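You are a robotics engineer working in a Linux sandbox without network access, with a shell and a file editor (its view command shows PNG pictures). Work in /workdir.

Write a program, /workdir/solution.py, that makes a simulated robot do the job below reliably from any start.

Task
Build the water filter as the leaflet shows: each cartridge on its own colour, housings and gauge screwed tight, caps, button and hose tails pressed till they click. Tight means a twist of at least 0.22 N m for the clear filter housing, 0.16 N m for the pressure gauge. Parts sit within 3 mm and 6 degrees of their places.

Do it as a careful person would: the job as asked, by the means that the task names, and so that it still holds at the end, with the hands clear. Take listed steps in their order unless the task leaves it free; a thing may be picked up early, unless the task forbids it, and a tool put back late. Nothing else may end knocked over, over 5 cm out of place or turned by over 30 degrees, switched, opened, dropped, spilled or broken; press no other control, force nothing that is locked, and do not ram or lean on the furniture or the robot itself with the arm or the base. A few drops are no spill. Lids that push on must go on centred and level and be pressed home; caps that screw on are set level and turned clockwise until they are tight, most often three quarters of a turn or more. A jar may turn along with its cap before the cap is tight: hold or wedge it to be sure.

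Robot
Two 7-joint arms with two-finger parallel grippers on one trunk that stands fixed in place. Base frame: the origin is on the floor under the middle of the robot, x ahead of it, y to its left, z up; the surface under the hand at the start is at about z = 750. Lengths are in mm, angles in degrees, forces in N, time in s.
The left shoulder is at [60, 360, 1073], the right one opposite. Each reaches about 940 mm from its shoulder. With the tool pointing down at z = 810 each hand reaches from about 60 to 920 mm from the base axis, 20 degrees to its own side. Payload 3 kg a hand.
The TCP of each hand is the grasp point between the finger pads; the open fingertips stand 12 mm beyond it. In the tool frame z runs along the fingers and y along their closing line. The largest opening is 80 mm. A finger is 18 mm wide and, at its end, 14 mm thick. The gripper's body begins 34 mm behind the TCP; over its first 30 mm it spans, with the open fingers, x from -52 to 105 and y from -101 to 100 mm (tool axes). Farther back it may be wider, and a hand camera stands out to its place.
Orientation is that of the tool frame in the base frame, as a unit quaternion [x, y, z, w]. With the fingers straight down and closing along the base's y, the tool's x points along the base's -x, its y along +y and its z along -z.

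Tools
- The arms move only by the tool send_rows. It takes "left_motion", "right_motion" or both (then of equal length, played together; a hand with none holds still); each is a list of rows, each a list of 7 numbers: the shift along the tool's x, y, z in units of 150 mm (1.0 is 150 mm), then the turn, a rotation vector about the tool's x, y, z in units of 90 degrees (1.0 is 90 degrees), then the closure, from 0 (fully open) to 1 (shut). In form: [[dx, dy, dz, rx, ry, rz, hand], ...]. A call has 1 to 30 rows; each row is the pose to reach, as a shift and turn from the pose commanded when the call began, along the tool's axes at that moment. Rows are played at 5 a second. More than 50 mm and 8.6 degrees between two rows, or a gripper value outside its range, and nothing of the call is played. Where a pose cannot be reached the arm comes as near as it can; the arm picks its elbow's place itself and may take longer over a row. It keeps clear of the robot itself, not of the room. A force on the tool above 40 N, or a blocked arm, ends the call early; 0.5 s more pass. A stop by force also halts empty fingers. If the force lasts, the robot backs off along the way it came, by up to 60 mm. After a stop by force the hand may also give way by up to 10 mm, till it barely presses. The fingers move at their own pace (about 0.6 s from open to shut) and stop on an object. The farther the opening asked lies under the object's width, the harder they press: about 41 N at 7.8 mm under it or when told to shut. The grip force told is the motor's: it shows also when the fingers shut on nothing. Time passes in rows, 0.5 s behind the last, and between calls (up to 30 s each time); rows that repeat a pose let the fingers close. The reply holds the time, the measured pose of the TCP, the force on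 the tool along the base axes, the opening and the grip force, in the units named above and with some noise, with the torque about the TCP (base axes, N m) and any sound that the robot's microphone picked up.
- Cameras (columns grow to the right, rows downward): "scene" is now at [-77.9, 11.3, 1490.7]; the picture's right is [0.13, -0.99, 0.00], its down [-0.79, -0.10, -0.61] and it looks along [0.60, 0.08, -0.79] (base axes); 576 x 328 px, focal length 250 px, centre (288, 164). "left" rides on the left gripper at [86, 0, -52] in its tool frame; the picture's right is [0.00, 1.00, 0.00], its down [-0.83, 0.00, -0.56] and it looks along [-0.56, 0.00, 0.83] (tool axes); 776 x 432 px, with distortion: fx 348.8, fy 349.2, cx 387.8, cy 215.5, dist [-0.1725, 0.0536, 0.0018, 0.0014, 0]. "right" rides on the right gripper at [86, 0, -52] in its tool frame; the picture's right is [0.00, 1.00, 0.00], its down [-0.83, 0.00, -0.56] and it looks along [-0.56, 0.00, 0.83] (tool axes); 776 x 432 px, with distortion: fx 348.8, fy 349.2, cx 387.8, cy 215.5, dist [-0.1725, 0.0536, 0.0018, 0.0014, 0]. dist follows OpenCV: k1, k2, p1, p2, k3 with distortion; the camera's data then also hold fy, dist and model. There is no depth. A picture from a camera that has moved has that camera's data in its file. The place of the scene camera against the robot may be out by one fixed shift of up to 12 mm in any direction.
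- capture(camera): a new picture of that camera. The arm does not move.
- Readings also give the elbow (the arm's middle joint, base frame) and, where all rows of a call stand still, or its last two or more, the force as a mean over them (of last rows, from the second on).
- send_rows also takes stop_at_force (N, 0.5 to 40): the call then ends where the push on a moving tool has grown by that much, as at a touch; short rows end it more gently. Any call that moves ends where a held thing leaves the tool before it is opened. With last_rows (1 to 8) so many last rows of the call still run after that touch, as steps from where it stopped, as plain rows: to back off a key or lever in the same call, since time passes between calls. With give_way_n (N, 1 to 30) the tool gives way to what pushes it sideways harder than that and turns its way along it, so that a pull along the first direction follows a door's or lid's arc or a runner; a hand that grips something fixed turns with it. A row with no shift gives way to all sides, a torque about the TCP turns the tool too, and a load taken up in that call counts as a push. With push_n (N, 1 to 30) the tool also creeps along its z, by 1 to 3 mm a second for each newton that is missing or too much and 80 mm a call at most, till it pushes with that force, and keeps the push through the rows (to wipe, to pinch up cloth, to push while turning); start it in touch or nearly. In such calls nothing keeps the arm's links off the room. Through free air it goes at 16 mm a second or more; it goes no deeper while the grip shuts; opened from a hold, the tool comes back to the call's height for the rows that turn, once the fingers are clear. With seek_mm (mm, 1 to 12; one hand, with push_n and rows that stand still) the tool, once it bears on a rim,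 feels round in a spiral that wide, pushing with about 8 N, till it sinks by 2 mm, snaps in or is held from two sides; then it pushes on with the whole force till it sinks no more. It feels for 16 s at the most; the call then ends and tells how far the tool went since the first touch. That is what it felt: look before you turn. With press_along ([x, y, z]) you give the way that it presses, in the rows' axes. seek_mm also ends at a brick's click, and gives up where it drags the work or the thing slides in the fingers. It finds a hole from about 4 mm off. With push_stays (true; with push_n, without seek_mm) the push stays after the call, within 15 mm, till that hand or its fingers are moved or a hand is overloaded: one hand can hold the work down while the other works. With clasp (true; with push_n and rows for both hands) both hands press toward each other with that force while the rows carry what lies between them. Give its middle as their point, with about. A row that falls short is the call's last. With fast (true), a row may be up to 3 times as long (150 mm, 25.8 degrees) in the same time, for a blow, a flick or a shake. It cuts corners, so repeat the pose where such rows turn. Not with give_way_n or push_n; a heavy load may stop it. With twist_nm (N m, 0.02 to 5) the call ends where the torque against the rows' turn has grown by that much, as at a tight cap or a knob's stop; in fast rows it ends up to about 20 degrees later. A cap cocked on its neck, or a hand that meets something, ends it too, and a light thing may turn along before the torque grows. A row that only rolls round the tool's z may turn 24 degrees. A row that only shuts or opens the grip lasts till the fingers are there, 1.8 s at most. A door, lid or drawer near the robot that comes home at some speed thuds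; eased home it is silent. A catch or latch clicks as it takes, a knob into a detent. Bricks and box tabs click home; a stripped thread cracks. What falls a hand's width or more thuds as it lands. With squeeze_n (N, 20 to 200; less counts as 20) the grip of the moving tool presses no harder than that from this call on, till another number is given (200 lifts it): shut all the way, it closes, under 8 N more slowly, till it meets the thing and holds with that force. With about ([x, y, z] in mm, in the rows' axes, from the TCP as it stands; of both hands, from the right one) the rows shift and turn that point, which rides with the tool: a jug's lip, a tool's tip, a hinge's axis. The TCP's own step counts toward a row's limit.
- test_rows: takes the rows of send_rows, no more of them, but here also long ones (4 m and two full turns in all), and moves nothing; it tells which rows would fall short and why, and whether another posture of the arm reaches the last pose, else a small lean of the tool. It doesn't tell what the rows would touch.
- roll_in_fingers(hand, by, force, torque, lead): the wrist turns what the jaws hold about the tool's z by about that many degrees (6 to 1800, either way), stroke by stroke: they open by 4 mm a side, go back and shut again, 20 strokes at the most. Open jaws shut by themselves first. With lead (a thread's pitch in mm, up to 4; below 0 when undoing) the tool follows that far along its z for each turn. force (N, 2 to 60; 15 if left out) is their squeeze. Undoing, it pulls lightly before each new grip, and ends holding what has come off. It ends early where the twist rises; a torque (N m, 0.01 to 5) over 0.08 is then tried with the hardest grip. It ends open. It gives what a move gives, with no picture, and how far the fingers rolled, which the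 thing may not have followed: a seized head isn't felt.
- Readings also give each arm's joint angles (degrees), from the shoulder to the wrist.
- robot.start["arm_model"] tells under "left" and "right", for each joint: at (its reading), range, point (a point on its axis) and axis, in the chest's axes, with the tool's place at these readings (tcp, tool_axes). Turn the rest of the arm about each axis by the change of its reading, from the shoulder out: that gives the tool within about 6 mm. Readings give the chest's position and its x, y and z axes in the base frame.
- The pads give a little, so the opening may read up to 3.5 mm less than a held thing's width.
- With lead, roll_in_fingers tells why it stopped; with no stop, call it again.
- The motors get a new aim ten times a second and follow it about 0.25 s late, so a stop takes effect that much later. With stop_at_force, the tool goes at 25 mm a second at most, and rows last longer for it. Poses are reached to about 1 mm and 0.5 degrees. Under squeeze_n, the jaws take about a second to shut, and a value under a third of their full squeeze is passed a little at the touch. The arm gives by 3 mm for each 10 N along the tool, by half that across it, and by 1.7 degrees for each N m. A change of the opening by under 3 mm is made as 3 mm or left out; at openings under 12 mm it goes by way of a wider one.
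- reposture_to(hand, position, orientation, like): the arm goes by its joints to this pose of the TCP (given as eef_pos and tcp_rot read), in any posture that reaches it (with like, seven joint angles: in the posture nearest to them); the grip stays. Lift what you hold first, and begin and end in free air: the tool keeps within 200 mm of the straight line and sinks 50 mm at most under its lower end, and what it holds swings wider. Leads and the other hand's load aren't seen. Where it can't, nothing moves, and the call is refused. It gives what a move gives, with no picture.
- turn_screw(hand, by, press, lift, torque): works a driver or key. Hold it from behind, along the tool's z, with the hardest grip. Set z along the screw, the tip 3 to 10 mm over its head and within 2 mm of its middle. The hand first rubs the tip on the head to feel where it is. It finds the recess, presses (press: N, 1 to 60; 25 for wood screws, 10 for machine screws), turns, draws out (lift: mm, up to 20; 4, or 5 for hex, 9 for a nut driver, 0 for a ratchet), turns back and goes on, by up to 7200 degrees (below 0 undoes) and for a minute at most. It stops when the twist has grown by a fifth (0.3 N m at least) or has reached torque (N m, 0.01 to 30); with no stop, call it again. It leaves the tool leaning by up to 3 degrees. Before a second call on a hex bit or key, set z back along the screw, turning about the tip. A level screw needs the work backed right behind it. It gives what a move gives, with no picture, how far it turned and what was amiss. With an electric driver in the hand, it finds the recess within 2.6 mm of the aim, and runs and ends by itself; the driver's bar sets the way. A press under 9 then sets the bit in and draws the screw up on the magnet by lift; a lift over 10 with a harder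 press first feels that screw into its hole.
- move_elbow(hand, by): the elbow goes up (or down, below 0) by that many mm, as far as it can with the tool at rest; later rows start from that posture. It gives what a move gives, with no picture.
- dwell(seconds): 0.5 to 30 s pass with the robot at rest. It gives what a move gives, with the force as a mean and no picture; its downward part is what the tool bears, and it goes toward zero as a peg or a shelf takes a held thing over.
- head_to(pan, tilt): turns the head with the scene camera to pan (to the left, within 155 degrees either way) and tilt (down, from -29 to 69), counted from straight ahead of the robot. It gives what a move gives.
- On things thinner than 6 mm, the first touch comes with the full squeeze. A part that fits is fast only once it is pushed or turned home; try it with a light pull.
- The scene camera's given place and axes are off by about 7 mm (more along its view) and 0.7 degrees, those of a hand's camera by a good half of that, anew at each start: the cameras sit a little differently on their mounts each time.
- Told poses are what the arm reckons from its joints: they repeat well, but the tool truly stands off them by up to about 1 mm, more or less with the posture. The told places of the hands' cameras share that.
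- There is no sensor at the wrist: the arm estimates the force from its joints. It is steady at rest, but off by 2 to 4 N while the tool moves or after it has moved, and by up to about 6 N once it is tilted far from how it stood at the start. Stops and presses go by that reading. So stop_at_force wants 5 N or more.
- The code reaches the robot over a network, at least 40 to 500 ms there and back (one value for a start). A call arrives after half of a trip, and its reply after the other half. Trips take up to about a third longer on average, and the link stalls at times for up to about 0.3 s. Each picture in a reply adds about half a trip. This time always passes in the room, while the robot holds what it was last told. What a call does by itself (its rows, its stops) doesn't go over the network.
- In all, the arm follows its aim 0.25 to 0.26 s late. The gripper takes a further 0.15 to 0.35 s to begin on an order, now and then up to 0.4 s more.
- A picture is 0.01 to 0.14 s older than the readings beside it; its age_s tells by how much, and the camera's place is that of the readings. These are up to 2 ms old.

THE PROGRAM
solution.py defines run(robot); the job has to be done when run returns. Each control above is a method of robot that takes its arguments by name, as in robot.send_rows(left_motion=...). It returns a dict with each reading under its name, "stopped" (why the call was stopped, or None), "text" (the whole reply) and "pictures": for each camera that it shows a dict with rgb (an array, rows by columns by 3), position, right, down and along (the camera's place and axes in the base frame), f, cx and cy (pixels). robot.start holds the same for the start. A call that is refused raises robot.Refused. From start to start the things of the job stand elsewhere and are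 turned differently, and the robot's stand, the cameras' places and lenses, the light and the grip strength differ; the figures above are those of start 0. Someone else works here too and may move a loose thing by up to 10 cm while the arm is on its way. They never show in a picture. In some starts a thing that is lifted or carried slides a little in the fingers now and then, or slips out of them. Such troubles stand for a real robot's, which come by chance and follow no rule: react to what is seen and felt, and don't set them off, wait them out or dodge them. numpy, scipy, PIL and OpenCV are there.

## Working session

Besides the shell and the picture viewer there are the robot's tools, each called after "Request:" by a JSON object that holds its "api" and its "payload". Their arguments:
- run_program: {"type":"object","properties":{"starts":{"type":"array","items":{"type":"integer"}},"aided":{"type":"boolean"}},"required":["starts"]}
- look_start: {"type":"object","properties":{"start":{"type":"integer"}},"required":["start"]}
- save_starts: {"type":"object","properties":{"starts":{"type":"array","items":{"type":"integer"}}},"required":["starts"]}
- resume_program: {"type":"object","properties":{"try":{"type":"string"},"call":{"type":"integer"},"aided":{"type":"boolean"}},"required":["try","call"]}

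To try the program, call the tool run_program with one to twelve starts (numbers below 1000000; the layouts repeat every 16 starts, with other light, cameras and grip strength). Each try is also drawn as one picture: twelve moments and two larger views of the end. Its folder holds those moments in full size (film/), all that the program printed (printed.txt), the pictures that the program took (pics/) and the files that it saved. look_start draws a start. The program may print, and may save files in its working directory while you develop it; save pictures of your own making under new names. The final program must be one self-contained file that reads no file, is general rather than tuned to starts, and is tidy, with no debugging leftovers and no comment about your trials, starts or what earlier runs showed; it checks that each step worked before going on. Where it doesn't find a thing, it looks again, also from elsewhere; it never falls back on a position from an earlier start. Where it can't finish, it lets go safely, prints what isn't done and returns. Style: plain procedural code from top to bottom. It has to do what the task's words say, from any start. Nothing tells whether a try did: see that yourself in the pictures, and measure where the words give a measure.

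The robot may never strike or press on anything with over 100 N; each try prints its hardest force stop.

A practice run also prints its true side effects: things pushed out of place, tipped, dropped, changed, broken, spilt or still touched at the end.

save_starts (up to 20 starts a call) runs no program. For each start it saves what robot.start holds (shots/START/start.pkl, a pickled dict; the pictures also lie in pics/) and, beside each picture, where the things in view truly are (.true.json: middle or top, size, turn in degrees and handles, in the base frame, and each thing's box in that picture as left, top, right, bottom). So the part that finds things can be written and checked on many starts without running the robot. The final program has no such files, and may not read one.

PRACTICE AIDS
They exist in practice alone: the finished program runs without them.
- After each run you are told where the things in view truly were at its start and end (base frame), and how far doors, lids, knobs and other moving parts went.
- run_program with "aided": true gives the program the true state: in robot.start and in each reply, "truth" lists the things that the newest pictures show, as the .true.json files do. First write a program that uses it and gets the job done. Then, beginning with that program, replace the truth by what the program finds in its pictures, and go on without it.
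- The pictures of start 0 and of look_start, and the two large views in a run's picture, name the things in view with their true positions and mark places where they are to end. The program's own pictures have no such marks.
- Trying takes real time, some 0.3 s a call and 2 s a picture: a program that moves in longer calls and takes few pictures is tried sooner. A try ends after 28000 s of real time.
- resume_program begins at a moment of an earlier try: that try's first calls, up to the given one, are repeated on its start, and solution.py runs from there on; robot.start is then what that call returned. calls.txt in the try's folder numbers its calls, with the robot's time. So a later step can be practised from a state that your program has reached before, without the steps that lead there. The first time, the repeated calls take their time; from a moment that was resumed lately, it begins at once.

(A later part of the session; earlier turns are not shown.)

```bash
cd /workdir; cat src/k_mount.py src/dev.py; cat rep.sh lg.sh final.sh mk.sh
```

```text
# ---------------------------------------------------------------- mounting parts

# Heights of a part's foot over the base's bottom: seated, surely entered on its seat, and clear of all under it.
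SEATS = {"button": (30.5, 36.5, 72), "tail": (30.5, 36.5, 72), "gauge": (30.5, 37.7, 72), "ring": (30.3, 45, 90),
         "cap": (145, 149.5, 180), "housing": (35, 47.5, 175), **{colour: (46, 62.5, 92) for colour in COLOURS}}
CLICKS = ("button", "tail", "cap")
# Threads: pitch (mm), the usual turn till tight (degrees), and the twist to end with (N m).
THREADS = {"gauge": (1.25, 1450, 0.28), "housing": (3.0, 1080, 0.34)}


def seat_line():
    """The line on which this step's part goes home: its point at the level of the base's bottom, and its direction."""
    kind, place = S["step"]
    follow()
    if kind == "cap":
        cartridge = things_of(place)[0]
        return cartridge["p"] - cartridge["rot"][:, 2] * BOSS_TOP, cartridge["rot"][:, 2]
    return S["base"]["p"] + S["base"]["rot"] @ (*{**PEGS, **BOSSES}[place], 0), S["base"]["rot"][:, 2]


def foot_height(part):
    point, axis = seat_line()
    return float((part["p"] - point) @ axis)


def off_line(part):
    point, axis = seat_line()
    return float(np.linalg.norm(np.cross(part["p"] - point, axis)))


def seat_taken():
    """The part, not yet fast, that has entered on this step's seat."""
    kind = S["step"][0]
    (seat, entered, _), slack = SEATS[kind], 4 * (kind == "ring")
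    return next((part for part in things_of(kind) if part["on"] != "base" and seat - 8 < foot_height(part) < entered + 2 + slack
                 and off_line(part) < 4 + slack and tilt_of(part) < 30), None)


def put_home(part, higher=0.0):
    point, axis = seat_line()
    part.update(p=point + axis * (SEATS[part["kind"]][0] + higher), rot=swing(UP, axis))


def see_on_seat(part, views):
    """Fit a part on this step's seat, at home, higher up or, if it is a ring, hanging aslant. Tells whether it is there."""
    kind, axis = part["kind"], seat_line()[1]
    put_home(part)
    starts = [(part["p"] + axis * z, part["rot"]) for z in np.arange(5, SEATS[kind][1] - SEATS[kind][0] + 2, 5)]
    starts += [(part["p"] + axis * 8, turn(heading(yaw), 17) @ part["rot"]) for yaw in YAWS[::4] if kind == "ring"]
    return refit(part, views, (0.8, 0.8, 2, 3, 3, 0.1), starts=starts, least=0.3, reaches=(6, 4, 3, 2))


def find_on_seat(views):
    part = new_thing(S["step"][0], np.zeros(3), np.eye(3))
    put_home(part)
    if see_on_seat(part, best_views(part, views)):
        S["things"].append(part)


def over_seat(local, height, rot):
    """The tool's pose, near this attitude, that holds a part on its seat's line at this height."""
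    point, axis = seat_line()
    rot = swing(rot @ local[1][:, 2], axis) @ rot
    return point + axis * height - rot @ local[0], rot


def mounting(hand):
    """The cheapest attitude for this hand at the seat. For a thread it is the start of a stroke of so many degrees."""
    kind = S["step"][0]
    local, (seat, _, clear) = held(hand)["local"] if held(hand) else (UP * END_GRIP[kind][1], DOWN), SEATS[kind]
    p, rot = (np.array(column) for column in zip(*(over_seat(local, seat + 14 * (kind == "ring"), tool_down(yaw)) for yaw in YAWS)))
    cost, blocker = rate(hand, p, rot, [], obstacles([held(hand), seat_taken()]), clear - seat)
    plans = []
    for steps in (9, 7, 5, 3) if kind in THREADS else (0,):
        for first in range(len(YAWS)):
            worst = max(range(first - steps, first + 1), key=lambda k: cost[k])
            effort = angle_of(rot[first] @ tool_pose(hand)[1].T) / 120 + (30 / steps if steps else 0)
            plans.append(dict(hand=hand, cost=cost[worst] + effort, blocker=blocker[worst], rot=tool_down(YAWS[first]), stroke=15.0 * steps))
    return min(plans, key=lambda plan: plan["cost"])


def sight(hand):
    """Look where the seat is and how the part sits in the fingers."""
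    (kind, place), view = S["step"], look(hand)
    if not refit(S["base"], [view], (3, 3, 0.3, 0.2, 0.2, 1.5), least=0.23, reaches=(12, 8, 5, 3, 2)):
        raise Trouble("the base is not where it was")
    follow()
    if kind == "cap":
        refit(things_of(place)[0], [view], (1, 1, 0.3, 0.7, 0.7, 0.1))
        attach(things_of(place)[0], "base")
    if held(hand):
        check_hold(hand, view, (0.7, 0.7, 1, 3, 3, 0.3) if kind == "ring" else (0.7, 0.3, 1.5, 0.2, 1.5, 0.2))
    return view


def push(hand, force, **options):
    """Push along the fingers. Beyond 30 N, the most that can be asked for, a short step against the arm's spring adds to it."""
    if force > 30:
        send_rows(hand, [((0, 0, 1.6), (0, 0, 0), 0)] * 3)
    else:
        send(hand, [aimed_pose(hand)] * 5, push_n=force, **options)


def lay_ring(hand, rot):
    """Drop the held ring round its boss. The inner finger keeps wide of the spigot till the last moment."""
    ring, (_, entered, clear) = held(hand), SEATS["ring"]
    at = lambda height, wide: over_seat((ring["local"][0] * (1, wide, 0) + UP * 15.5, DOWN), height, rot)
    travel(hand, *at(clear, 1.17))
    for pose in ((entered + 7, 1.17), (entered, 1)):
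        sight(hand)
        if feel_to(hand, *at(*pose)) > 3:
            raise Trouble("the ring meets something on its way down")
    note_height(ring)  #DEV


def engage(hand, rot):
    """Bring the held part over its seat and onto it. If it lands on the rim, feel for the way in."""
    part = held(hand)
    seat, entered, clear = SEATS[part["kind"]]
    travel(hand, *over_seat(part["local"], clear, rot))
    sight(hand)
    if feel_to(hand, *over_seat(part["local"], entered + 9, rot)) > 8:
        raise Trouble(f"the {part['kind']} meets something on its way down")
    for _ in range(3):
        sight(hand)
        feel_to(hand, *over_seat(part["local"], seat, rot), step=2)
        note_height(part)  #DEV
        if foot_height(part) > entered:
            push(hand, 9, seek_mm=4)
            note_height(part)  #DEV
        if foot_height(part) <= entered and off_line(part) < 5.5 or S["clicked"]:
            return
        back_off(hand, max(entered + 9 - foot_height(part), 8))
    raise Trouble(f"the {part['kind']} does not go onto its seat")


def regrip(hand, part, rot, level):
    """Bring the open fingers square to a part that stands on its seat at this height, and shut them."""
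    width, height = END_GRIP[part["kind"]]
    move(hand, *over_seat((UP * height, DOWN), level, rot))
    put_home(part, level - SEATS[part["kind"]][0])
    seize(hand, part, width)


def press(hand, rot):
    """Press the held part home till it clicks; a cartridge has no click. A new hold takes the side load off it."""
    part = held(hand)
    seat = SEATS[part["kind"]][0]
    for forces in ((9, 15), (15, 22, 27, 30, 34, 38)):
        if len(forces) > 2:
            loosen(hand, 9)
            regrip(hand, part, rot, max(foot_height(part), seat + 1))
        for force in forces:
            push(hand, force)
            note_height(part)  #DEV
            if S["clicked"] or part["kind"] in COLOURS and foot_height(part) < seat + 2:
                return


def turned(pose, point, axis, degrees):
    """The pose turned clockwise about a line."""
    spin = turn(axis, -degrees)
    return point + spin @ (pose[0] - point), spin @ pose[1]


def screw(hand, rot, stroke):
    """Turn the held part down its thread stroke by stroke, then tighten it in small steps to a measured twist."""
    part, (point, axis) = held(hand), seat_line()
    kind = part["kind"]
    (pitch, usual, tight), width, seat = THREADS[kind], END_GRIP[kind][0], SEATS[kind][0]
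    level, total, snug = min(foot_height(part), seat + pitch * usual / 360), 0.0, False
    twist = lambda: reading(hand, "ft_torque") @ axis
    while total < 1.7 * usual:
        start, free = aimed_pose(hand), twist()
        stopped = False
        if snug:
            for step in range(20):
                send_rows(hand, [((0, 0, 2 * (step == 0)), (0, 0, 2), 0)])
                if twist() - free > tight + 0.1:
                    break
        else:
            stopped = send(hand, [turned(start, point, axis, angle) for angle in np.arange(7.5, stroke + 1, 7.5)], push_n=6, twist_nm=0.45)
        went, loaded = (rotvec(start[1].T @ tool_pose(hand)[1])[2] + 90) % 360 - 90, twist()
        total += max(went, 20)
        level = max(level - pitch * went / 360, foot_height(part), seat)
        part["on"] = None
        grip(hand, width + 12)
        say("stroke", kind, "went", went, "total", total, "level", level, foot_height(part), "snug", snug, "twist", loaded - twist(), loaded - free)  #DEV
        if snug and loaded - twist() > tight:
            return
        snug = loaded - twist() > 0.1 if snug else stopped
        send_rows(hand, [((0, 0, -4), (0, 0, -angle), width + 12) for angle in np.linspace(0, went, int(abs(went) / 23) + 2)])
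        regrip(hand, part, rot, level)
    raise Trouble(f"the {kind} does not get tight")


def seated(part):
    """Whether the part, as it was last seen, sits at its place."""
    point, axis = seat_line()
    say("seated", part["kind"], part["p"] - point - axis * SEATS[part["kind"]][0], angle_between(part["rot"][:, 2], axis))  #DEV
    return np.linalg.norm(part["p"] - point - axis * SEATS[part["kind"]][0]) < 3 and angle_between(part["rot"][:, 2], axis) < 6


def flatten_ring(hand, ring):
    """Bring a ring that hangs on its boss down: gather its low side in, wipe its high side off the boss, and press both."""
    point, axis = seat_line()
    slope, rots = (ring["rot"][:, 2] - axis) * (1, 1, 0), np.array([tool_down(yaw) for yaw in YAWS])
    cost = rate(hand, np.tile(point + axis * (SLAB + 15.5), (len(rots), 1)), rots, finger_boxes(68), obstacles([ring, S["base"]]))[0]
    rot = rots[(cost - 20 * np.abs(rots[:, :, 1] @ unit(slope)) + angle_of(rots @ tool_pose(hand)[1].T) / 90).argmin()]
    S["gap"][hand], at = 68, lambda height: (point + axis * height, rot)
    travel(hand, *at(SLAB + 60))
    feel_to(hand, *at(SLAB + 15.5), step=3)
    grip(hand, 54)
    grip(hand, 62)
    move(hand, *at(BOSS_TOP + 26))
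    grip(hand, 36)
    feel_to(hand, *at(BOSS_TOP + 14.2), step=3)
    grip(hand, 47)
    feel_to(hand, *at(SLAB + 17.5), step=3)
    back_off(hand, HOVER)


def fasten(part, plan):
    """Bring a part that is on its seat home, take the hand away and check the result."""
    hand, kind = plan["hand"], part["kind"]
    if kind in THREADS:
        screw(hand, plan["rot"], plan["stroke"])
        back_off(hand, HOVER)
    elif held(hand):
        if kind != "ring":
            press(hand, plan["rot"])
        let_go(hand)
    if kind in CLICKS:
        if not S["clicked"]:
            raise Trouble(f"the {kind} does not click")
    else:
        for attempt in range(3):
            if not see_on_seat(part, [sight(hand)]):
                back_off(hand, 50)
                if not see_on_seat(part, [sight(hand)]):
                    forget(part)
                    raise Trouble(f"the {kind} is not seen on its seat")
            if seated(part):
                break
            if kind != "ring" or attempt == 2:
                raise Trouble(f"the {kind} does not sit at its place")
            flatten_ring(hand, part)
    if kind not in COLOURS:
        put_home(part)
    attach(part, "base")


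def mount(hand):
    """Mount the held part."""
    part, plan = held(hand), mounting(hand)
    if plan["cost"] >= BLOCKED:
        raise Trouble(f"the hand has no room at the seat of the {part['kind']}")
    park(OTHER[hand])
    S["clicked"] = False
    (lay_ring if part["kind"] == "ring" else engage)(hand, plan["rot"])
    fasten(part, plan)


def finish(part, plan):
    """Take a new hold of a part that is already on its seat, and bring it home."""
    hand, (width, height) = plan["hand"], END_GRIP[part["kind"]]
    park(OTHER[hand])
    S["gap"][hand] = width + 15
    at = lambda higher: over_seat((UP * height, DOWN), max(foot_height(part), SEATS[part["kind"]][0]) + higher, plan["rot"])
    travel(hand, *at(HOVER))
    if part["kind"] != "ring":
        see_on_seat(part, [sight(hand)])
        if feel_to(hand, *at(0)) > 4:
            raise Trouble(f"the fingers do not get down beside the {part['kind']}")
        seize(hand, part, width)
    fasten(part, plan)

# ---- development helpers (not in the final file)
import time, pickle, os, traceback
DEV = dict(n=0, log=None, pics=[], t0=time.time(), truth=[], cpu=0)
def say(*a):
    if DEV["log"] is None: DEV["log"] = open("log.txt", "w")
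    print(*[np.round(x, 1).tolist() if isinstance(x, np.ndarray) else round(float(x), 2) if isinstance(x, float) else x for x in a], file=DEV["log"], flush=True)
def trace_call(name, arguments, r):
    DEV["n"] += 1
    if name == "capture":
        h = arguments["camera"]; DEV["truth"] = r.get("truth") or []
        pic = dict(r["pictures"][h]); pic["rgb"] = cv2.imencode(".png", pic["rgb"], [cv2.IMWRITE_PNG_COMPRESSION, 1])[1]
        os.makedirs("cap", exist_ok=True)
        pickle.dump(dict(n=DEV["n"], cam=h, pic=pic, truth=r.get("truth"), r={k: v for k, v in S["reading"].items() if k not in ("pictures", "text", "truth", "arm_model")},
                         S={k: S.get(k) for k in ("things", "base", "fix", "gain", "mount", "leaflet", "fixtures", "gap", "arms", "chest", "step", "lost", "failed")}), open(f"cap/{DEV['n']}.pkl", "wb"))
        say(f"#{DEV['n']} capture {h}"); return
    extra = [l for l in r["text"].split("\n") if not l.startswith(("left_", "right_", "clock", "chest", "head", "right joints", "left joints", "stops so far", "stopped in row"))]
    hs = [h for h in HANDS if arguments.get("hand") == h or h + "_motion" in arguments]
    opt = {k: v for k, v in arguments.items() if k not in ("left_motion", "right_motion", "hand", "position", "orientation", "like")}
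    s = f"#{DEV['n']} {name[:3]} t={r.get('clock')} rt={time.time()-DEV['t0']:.0f} " + " ".join(f"{k[:5]}={v}" for k, v in opt.items())
    for h in hs:
        if h + "_eef_pos" in r: s += f" {h[0].upper()}{len(arguments.get(h+'_motion',''))} {r[h+'_eef_pos']} F{r[h+'_force']} T{r[h+'_ft_torque'][2]} o{r[h+'_opening']} q3={r[h+'_joint angles'][2]:.0f} q7={r[h+'_joint angles'][6]:.0f}"
    say(s.replace(", ", " "), "STOP " + r["stopped"].replace("the commanded pose", "cp").replace("the force on the tool", "F").replace(" (the readings are from after the stop)", "").replace("stopped in ", "")[:110] if r["stopped"] else "", *extra)
TRUE_NAMES = {"base": "filter base", "ring": "sealing ring", "white": "white sed", "black": "black carbon", "orange": "orange resin", "tail": "hose tail", "button": "button", "gauge": "gauge", "cap": "end cap", "housing": "housing"}
def true_error(thing):
    c = [t for t in DEV["truth"] if TRUE_NAMES.get(thing["kind"], "?") in t["name"]]
    if not c: return ""
    m = thing["p"] + thing["rot"][:, 2] * {"base": 33, "gauge": 14.5, "cap": 7, "button": 8.5}.get(thing["kind"], height_of(thing["kind"]) / 2)
    t = min(c, key=lambda t: np.linalg.norm(m - t["centre"]))
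    return f"ERR{(m - t['centre']).round(1).tolist()} tilt {tilt_of(thing):.0f}/{t.get('tilt')}".replace(", ", " ")
def note_fit(thing, before, tries):
    say("  fit", thing["kind"], thing["on"] or "", f"{thing['score']:.2f}/{thing['evidence']:.0f}", "moved", thing["p"] - before[0], f"{angle_between(thing['rot'][:,2], before[1][:,2]):.1f}d",
        *([f"{t['evidence']:.0f}" for t in tries] if len(tries) > 1 else []), true_error(thing))
def note_stock():
    say("STOCK", "; ".join(f"{t['kind']}{middle(t).round().astype(int).tolist()}t{tilt_of(t):.0f}s{t.get('score',0):.2f}".replace(", ", " ") for t in S["things"] if not t["on"] and t["kind"] != "pin"),
        "MISSING", {k: n - len(things_of(k)) for k, n in WANTED.items() if n != len(things_of(k))})
def note_height(part):
    say("  height", part["kind"], foot_height(part), "aside", part["p"] - seat_line()[0] - seat_line()[1] * foot_height(part), "clicked", S["clicked"])
def note_plan(plan):
    kind, place = S["step"]
    say(f"PLAN #{DEV['n']} t={S['reading']['clock']} {kind}>{place}:", plan["hand"], plan["use"], plan["part"]["kind"], middle(plan["part"]).round(), f"tilt {tilt_of(plan['part']):.0f} cost {plan['cost']:.0f}", "mount" if plan["mount"] else "STAGE")
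def note_trouble(error):
    say(f"TROUBLE #{DEV['n']}", error)
_run = run
ONLY = {}
HANG = ()
_let_go = let_go
def let_go(hand):
    if DEV.get("hang") and held(hand)["kind"] == "ring" and S["step"][0] == "ring" and seat_taken():
        DEV["hang"] += 1; p, rot = aimed_pose(hand)
        move(hand, p + UP * 2.5, rot); move(hand, p + UP * 2.5 + rot @ heading(DEV["hang"] * 100.0) * (3.0 + DEV["hang"] % 3), rot); say("HANG")
    _let_go(hand)
def run(robot):
    cv2.setNumThreads(1)
    pickle.dump({k: v for k, v in robot.start.items() if k not in ("text", "pictures")}, open("start.pkl", "wb"))
    k = int(os.getcwd().split("start")[-1].split("_")[0]) if "start" in os.getcwd() else -1
    DEV["hang"] = int(k in HANG)
    if k in ONLY: STEPS[:] = [s for s in STEPS if any(s[0] == w or (w == "cart" and s[0] in COLOURS) for w in ONLY[k].split())]
    try: _run(robot)
    except Exception: say("CRASH", traceback.format_exc()); print("CRASH")
    if "room" in S: pickle.dump({k: S[k] for k in ("room", "floor")}, open("maps.pkl", "wb"))
    say("END", S["reading"]["clock"], "cpu", time.process_time())
ENDS = (236, 231)
_grasps = grasps
def grasps(part):
    for way in _grasps(part):
        k = int(os.getcwd().split("start")[-1].split("_")[0]) if "start" in os.getcwd() else -1
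        if k in ENDS and part["kind"] in STUBBY and way["width"] == height_of(part["kind"]) and not part.get("tested"): way["cost"] -= 60
        yield way
_set_down = set_down
def set_down(hand, for_both=False):
    held(hand)["tested"] = True; _set_down(hand, for_both)
#!/bin/bash
# rep.sh RUN : troubles etc. of a batch
for d in /workdir/runs/$1_start*; do k=${d##*start}; echo "== $k (L$((k%16))) $(grep -h ^END $d/log.txt) $(tail -1 $d/printed.txt | cut -c1-100)"
grep -h "^TROUBLE\|CRASH\|^PLAN.*finish" $d/log.txt | cut -c1-150; grep -h "^STOCK" $d/log.txt | grep -o "MISSING {.\+}" | sort | uniq -c
grep -h "^stroke" $d/log.txt | grep "snug True" | awk '{printf "%s %s %s; ", substr($2,1,1),$6,$13}'; echo "staged $(grep -c STAGE $d/log.txt)"; grep "40 N\|heard: thud\|crack\|out of reach" $d/log.txt | sed -E 's/ rt=[0-9]+//; s/, /,/g; s/F\[.*q7=-?[0-9]+//' | cut -c1-130; done
#!/bin/bash
# lg.sh run from to : log lines between call numbers, shortened
f=$(ls /workdir/runs/*_start$1/log.txt | tail -1)
awk -v a=$2 -v b=$3 '/^#/{n=substr($1,2)+0} n>=a&&n<=b' $f | grep -v "capture\|fit pin" | sed -E 's/ rt=[0-9]+//; s/, /,/g; s/ sen / /' | cut -c1-${4:-190}
#!/bin/bash
# final.sh : solution.py = sources without dev lines
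cd /workdir; cat src/[a-y]_*.py | grep -v '#DEV' > solution.py; python3 -m py_compile solution.py; python3 lint.py solution.py
#!/bin/bash
# mk.sh [exp.py] : solution.py = sources + dev helpers (+ experiment)
cd /workdir; (echo "import os;os.environ['OMP_NUM_THREADS']=os.environ['OPENBLAS_NUM_THREADS']='1'"; cat src/[a-y]_*.py src/dev.py $1) > solution.py; python3 -m py_compile solution.py
```

```bash
cd /workdir; cat src/e_model.py; ./lg.sh 238 30 60 220
```

```text
# ---------------------------------------------------------------- the things' shapes

TABLE_Z, MAT_Z, PUCK_Z = 750.0, 757.0, 769.3
# Round parts, from the socket up, as tubes: colour, inner radius, outer radius, from, to.
# Seen from afar, the gauge's bright rim is one with its dial.
SHAPES = {
    "button": [("yellow", 0, 9.65, 0.4, 16.5), ("hole", 0, 3.8, 0, 0.4)],
    "tail": [("brass", 0, 8.55, 0.2, 16.2), ("brass", 0, 4.8, 16.2, 31.4), ("brass", 0, 4.3, 31.4, 35.8),
             ("hole", 0, 4.0, 0, 0.2), ("hole", 0, 2.4, 35.8, 36)],
    "gauge": [("steel", 0, 18.55, 12.3, 27.2), ("steel", 0, 16.6, 27.2, 28.8), ("white", 0, 16.4, 28.8, 29), ("brass", 0, 10.5, 0, 12.3)],
    "far gauge": [("steel", 0, 18.55, 12.3, 27.3), ("white", 0, 18, 27.3, 27.5), ("brass", 0, 10.5, 0, 12.3)],
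    "ring": [("red", 23.1, 27.45, 0.7, 4.4)],
    "cap": [("green", 0, 12.55, 0.2, 13.3), ("hole", 0, 5, 0, 0.2)],
    "housing": [("pale", 0, 18.3, 135.7, 151.7), ("pale", 23, 27.9, 0.7, 13.4), ("clear", 0, 27, 13.4, 135.7)],
    "pin": [("wood", 0, 4.3, 0, 8)],
}
COLOURS = ("white", "black", "orange")
for colour in COLOURS:
    collar, socket = ("white", "steel") if colour == "white" else ("steel", "hole")
    SHAPES[colour] = [(colour, 0, 16, 7, 92), (colour, 0, 16.45, 92, 98.8), ("steel", 0, 5, 98.8, 105.8),
                      (collar, 0, 16.1, 0.4, 7), (socket, 0, 5.8, 0, 0.4)]
# The base in its own axes: half length, half width, corner radius and height of the slab, and what stands on it.
HALF_X, HALF_Y, CORNER, SLAB = 134.4, 65.3, 20.0, 30.0
BOSSES = {"white": (-85.0, 21.0), "black": (0.0, 21.0), "orange": (85.0, 21.0)}
PEGS = {"in": (-107.0, -43.0), "gauge": (-42.5, -43.0), "button": (42.5, -43.0), "out": (107.0, -43.0)}
BOSS_TOP, SPIGOT_TOP, PEG_TOP = 46.0, 66.0, 40.0


def new_thing(kind, p, rot):
    """A thing: p is the middle of its foot or socket, and the last column of rot is its axis."""
    return dict(kind=kind, p=np.array(p, float), rot=np.array(rot, float), on=None)


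def things_of(kind):
    return [thing for thing in S["things"] if thing["kind"] == kind]


def held(hand):
    return next((thing for thing in S["things"] if thing["on"] == hand), None)


def forget(thing):
    S["things"] = [other for other in S["things"] if other is not thing]
    S["lost"].add(thing["kind"])


def carrier_pose(carrier):
    return tool_pose(carrier) if carrier in HANDS else (S["base"]["p"], S["base"]["rot"])


def attach(thing, carrier):
    """From now on the thing goes along with a hand or with the base."""
    p, rot = carrier_pose(carrier)
    thing.update(on=carrier, local=(rot.T @ (thing["p"] - p), rot.T @ thing["rot"]))


def follow():
    """Bring the places of held and mounted things up to date."""
    for thing in S["things"]:
        if thing["on"]:
            p, rot = carrier_pose(thing["on"])
            thing["p"], thing["rot"] = p + rot @ thing["local"][0], rot @ thing["local"][1]


def riders(thing):
    """The mounted parts as they would stand if this thing were the base."""
    return [new_thing(part["kind"], thing["p"] + thing["rot"] @ part["local"][0], thing["rot"] @ part["local"][1])
            for part in S["things"] if part["on"] == thing["kind"]]


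def located():
    """The things whose places are known: the mounted parts are lost when the base is."""
    return [thing for thing in S["things"] if thing["on"] != "base" or things_of("base")]


def tilt_of(thing):
    return angle_between(thing["rot"][:, 2], UP)


def bearing_of(thing):
    return float(np.degrees(np.arctan2(thing["rot"][1, 2], thing["rot"][0, 2])))


def height_of(kind):
    return max(tube[-1] for tube in own_tubes(kind))


def radius_of(kind):
    return max(tube[4] for tube in own_tubes(kind))


def middle(thing):
    return thing["p"] + thing["rot"][:, 2] * height_of(thing["kind"]) / 2


def own_tubes(kind):
    """Colour, x, y, inner radius, outer radius, from, to."""
    if kind != "base":
        return [(c, 0, 0, *sizes) for c, *sizes in SHAPES[kind]]
    tubes = [("blue", x * (HALF_X - CORNER), y * (HALF_Y - CORNER), 0, CORNER, 2.2, SLAB - 1) for x in (-1, 1) for y in (-1, 1)]
    for colour, (x, y) in BOSSES.items():
        tubes += [("white", x, y, 0, 21.7, SLAB + 1, BOSS_TOP - 0.6), (colour, x, y, 0, 18.3, BOSS_TOP - 0.6, BOSS_TOP),
                  (colour, x, y, 0, 5.7, BOSS_TOP, SPIGOT_TOP - 0.6)]
    return tubes + [({"gauge": "brass", "button": "white"}.get(name, "steel"), x, y, 0, 3.3, SLAB, PEG_TOP - 0.6)
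                    for name, (x, y) in PEGS.items()]


def lowest(thing):
    axis = thing["rot"][:, 2]
    return thing["p"][2] + min(min(z0 * axis[2], z1 * axis[2]) - outer * np.hypot(*axis[:2])
                               for _, _, _, _, outer, z0, z1 in own_tubes(thing["kind"]))


def finger_boxes(gap):
    """Lower and upper corners in the tool's axes."""
    half = gap / 2
    boxes = [((-9, half, -6), (9, half + 14.5, 12)), ((-10, half + 8, -14), (10, half + 21, -5)),
             ((-11, half + 11, -34), (11, half + 27, -14))]
    return boxes + [((a[0], -b[1], a[2]), (b[0], -a[1], b[2])) for a, b in boxes]


def solids(things, clear_too=False):
    """The tubes (colour, foot, axis, radii, length) and boxes (colour, place, axes, corners) of these things."""
    tubes, boxes = [], []
    for thing in things:
        p, rot = thing["p"], thing["rot"]
        tubes += [(c, p + rot @ (x, y, z0), rot[:, 2], inner, outer, z1 - z0)
                  for c, x, y, inner, outer, z0, z1 in own_tubes(thing["kind"]) if clear_too or c != "clear"]
        if thing["kind"] == "base":
            boxes += [("blue", p, rot, (-x, -y, 2.2), (x, y, SLAB - 1)) for x, y in ((HALF_X, HALF_Y - CORNER), (HALF_X - CORNER, HALF_Y))]
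    return tubes, boxes


def cast(eye, targets, tubes, boxes):
    """For rays from the eye through the targets: the number of the first solid met (-1: none) and how far it is."""
    d, far = unit(targets - eye), [np.full((len(targets), 1), 1e6)]
    with np.errstate(invalid="ignore", divide="ignore"):
        if tubes:
            foot, axis, inner, outer, length = (np.array(column) for column in list(zip(*tubes))[1:])
            o = eye - foot
            oz, dz = (o * axis).sum(1), d @ axis.T
            a, b, c = 1 - dz * dz + 1e-14, d @ o.T - oz * dz, (o * o).sum(1) - oz * oz
            root, hole = np.sqrt(b * b - a * (c - outer ** 2)), np.sqrt(b * b - a * (c - inner ** 2))
            enter = np.maximum((-b - root) / a, np.minimum(-oz / dz, (length - oz) / dz))
            leave = np.minimum((-b + root) / a, np.maximum(-oz / dz, (length - oz) / dz))
            enter = np.where((enter > (-b - hole) / a) & (enter < (-b + hole) / a), (-b + hole) / a, enter)
            far.append(np.where((enter < leave) & (enter > 0), enter, np.inf))
        if boxes:
            p, rot, low, high = (np.array(column, float) for column in list(zip(*boxes))[1:])
            o, e = np.einsum("bi,bij->jb", eye - p, rot)[:, None], d @ rot.transpose(2, 1, 0)
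            one, two = (low.T[:, None] - o) / e, (high.T[:, None] - o) / e
            enter, leave = np.minimum(one, two).max(0), np.maximum(one, two).min(0)
            far.append(np.where((enter < leave) & (enter > 0), enter, np.inf))
    far = np.hstack(far)
    return far.argmin(1) - 1, far.min(1)
#30 t=79.6  R14 [381.0 -160.4 1035.2] F[0.7 0.5 1.6] T-0.12 o80.1 q3=38 q7=-48 
#32 t=84.1  R13 [541.3 -367.6 1038.7] F[-0.1 -2.2 1.3] T-0.03 o80.1 q3=33 q7=-81 
#34 t=88.7  R13 [330.9 -562.8 1046.9] F[1.6 0.4 1.9] T-0.12 o80.1 q3=14 q7=-74 
  fit base  0.70/479 moved [0.0,0.0,0.0] 0.0d ERR[-0.1 -0.3 0.2] tilt 0/0
STOCK base[480 60 790]t0s0.70; ring[440 -250 772]t0s0.81; ring[532 -250 772]t0s0.82; ring[348 -250 772]t0s0.80; cap[299 -166 764]t0s0.75; cap[291 -108 762]t33s0.79; cap[563 -133 764]t0s0.67; orange[383 268 810]t0s0.84; b
PLAN #35 t=88.7 button>button: right end button [374.0,47.0,765.0] tilt 0 cost 1 mount
#36 t=126.0  R25 [374.5 46.2 836.0] F[0.4 -0.4 1.3] T-0.14 o33.8 q3=48 q7=79 
  fit button  0.00/-10 moved [-0.1,0.0,-0.0] 0.0d -10 -10 -12 -12 -12 -8 -10 -10 ERR[-6.9 81.0 -0.5] tilt 0/0
#38 t=128.8  R4 [374.5 47.0 916.5] F[1.6 -0.6 -0.2] T-0.01 o33.8 q3=63 q7=69 
  fit button  0.00/-10 moved [0.1,0.2,0.0] 0.0d -10 -10 -12 -12 -9 -9 -10 -10 ERR[-6.7 81.1 -0.5] tilt 0/0
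TROUBLE #39 the button is not where it was
#40 t=133.1 stop_=7 R11 [375.0 46.4 966.3] F[2.1 -0.8 1.4] T-0.31 o33.8 q3=74 q7=61 
#41 t=136.7  R11 [342.3 28.2 1006.1] F[2.1 -0.2 2.9] T0.04 o80.1 q3=87 q7=29 
#43 t=141.7  R16 [384.1 11.0 1006.4] F[-0.6 0.6 1.1] T-0.04 o80.1 q3=91 q7=-28 
#45 t=147.2  R18 [411.8 47.3 1005.9] F[-0.7 -1.7 1.3] T-0.1 o80.1 q3=95 q7=-87 
  fit base  0.84/561 moved [-0.3,0.6,0.1] 0.4d ERR[-0.1 0.3 0.2] tilt 0/0
  fit cap  0.79/64 moved [-0.0,0.3,0.2] 1.3d ERR[0.7 0.3 -0.4] tilt 34/34
  fit cap  0.77/38 moved [-0.0,0.8,-0.3] 2.4d ERR[-0.0 0.5 -0.3] tilt 2/0
  fit tail  0.72/63 moved [0.9,-1.5,-0.8] 2.3d ERR[0.1 0.5 -0.5] tilt 100/100
  fit button  0.00/-31 moved [0.1,-0.0,-0.0] 0.0d ERR[-6.8 80.9 -0.5] tilt 0/0
  fit gauge  0.60/35 moved [0.7,1.5,0.2] 3.5d ERR[-0.1 0.9 -0.3] tilt 4/0
STOCK base[480 60 790]t0s0.84; ring[440 -250 772]t0s0.81; ring[532 -250 772]t0s0.82; ring[348 -250 772]t0s0.80; cap[299 -166 764]t0s0.75; cap[291 -108 762]t34s0.79; cap[563 -132 764]t0s0.76; orange[383 268 810]t0s0.84; b
PLAN #46 t=147.2 button>button: right end button [380.0,-34.0,765.0] tilt 0 cost 0 mount
#47 t=159.0  R30 [382.6 -28.9 947.9] F[-1.7 -0.2 1.2] T-0.05 o33.5 q3=102 q7=43 
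#48 t=161.7  R7 [380.2 -35.0 835.5] F[-0.7 0.3 0.3] T-0.1 o33.5 q3=128 q7=19 
  fit button  0.79/20 moved [-0.1,0.3,0.2] 2.7d 20 20 11 5 -0 1 2 8 ERR[-0.3 -0.4 -0.3] tilt 3/0
#50 t=167.0 stop_=7 R16 [380.7 -34.8 775.7] F[-0.1 0.2 3.0] T-0.07 o33.5 q3=141 q7=8 
#51 t=168.6 squee=200 R1 [380.7 -34.8 775.6] F[0.2 -0.1 2.5] T-0.07 o19.0 q3=141 q7=8 
  fit button right 0.52/4 moved [-0.3,0.0,0.4] 0.0d ERR[-0.4 0.2 -1.1] tilt 0/0
#53 t=171.4 stop_=7 R5 [380.9 -34.6 794.8] F[-1.5 -0.9 1.3] T-0.19 o19.0 q3=138 q7=12 
#54 t=176.2  R18 [437.6 18.3 847.3] F[0.0 0.2 0.5] T-0.05 o19.0 q3=128 q7=17 
  fit base  0.58/69 moved [0.7,0.2,0.0] 0.2d ERR[0.6 0.4 0.3] tilt 0/0
  fit button right 0.67/7 moved [-0.1,-0.1,0.1] 0.2d 7 5 -5 -7 ERR[0.3 0.3 -0.3] tilt 1/0
#56 t=180.2 stop_=7 R9 [437.6 17.8 821.2] F[1.1 -1.0 2.4] T0.04 o19.0 q3=132 q7=14 
  fit base  0.58/51 moved [-0.4,-0.3,-0.1] 0.1d ERR[0.1 0.1 0.2] tilt 0/0
  fit button right 0.40/3 moved [-0.2,0.0,-0.4] 0.2d 3 3 -5 -6 ERR[0.1 -0.2 -0.8] tilt 1/0
#58 t=184.3 stop_=7 R10 [437.0 17.4 806.6] F[-0.9 0.8 1.9] T0.03 o19.0 q3=134 q7=13 
  height button 30.73 aside [-0.5,-0.3,0.0] clicked False
#59 t=186.3 push_=9 R5 [437.5 17.9 806.3] F[-1.6 0.6 8.9] T0.01 o19.0 q3=135 q7=13 
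  height button 30.43 aside [0.0,0.3,-0.0] clicked False
#60 t=188.3 push_=15 R5 [437.2 17.9 805.4] F[-5.4 -2.4 13.9] T0.03 o19.0 q3=135 q7=13  heard: snap
  height button 29.53 aside [-0.3,0.2,0.0] clicked True
```

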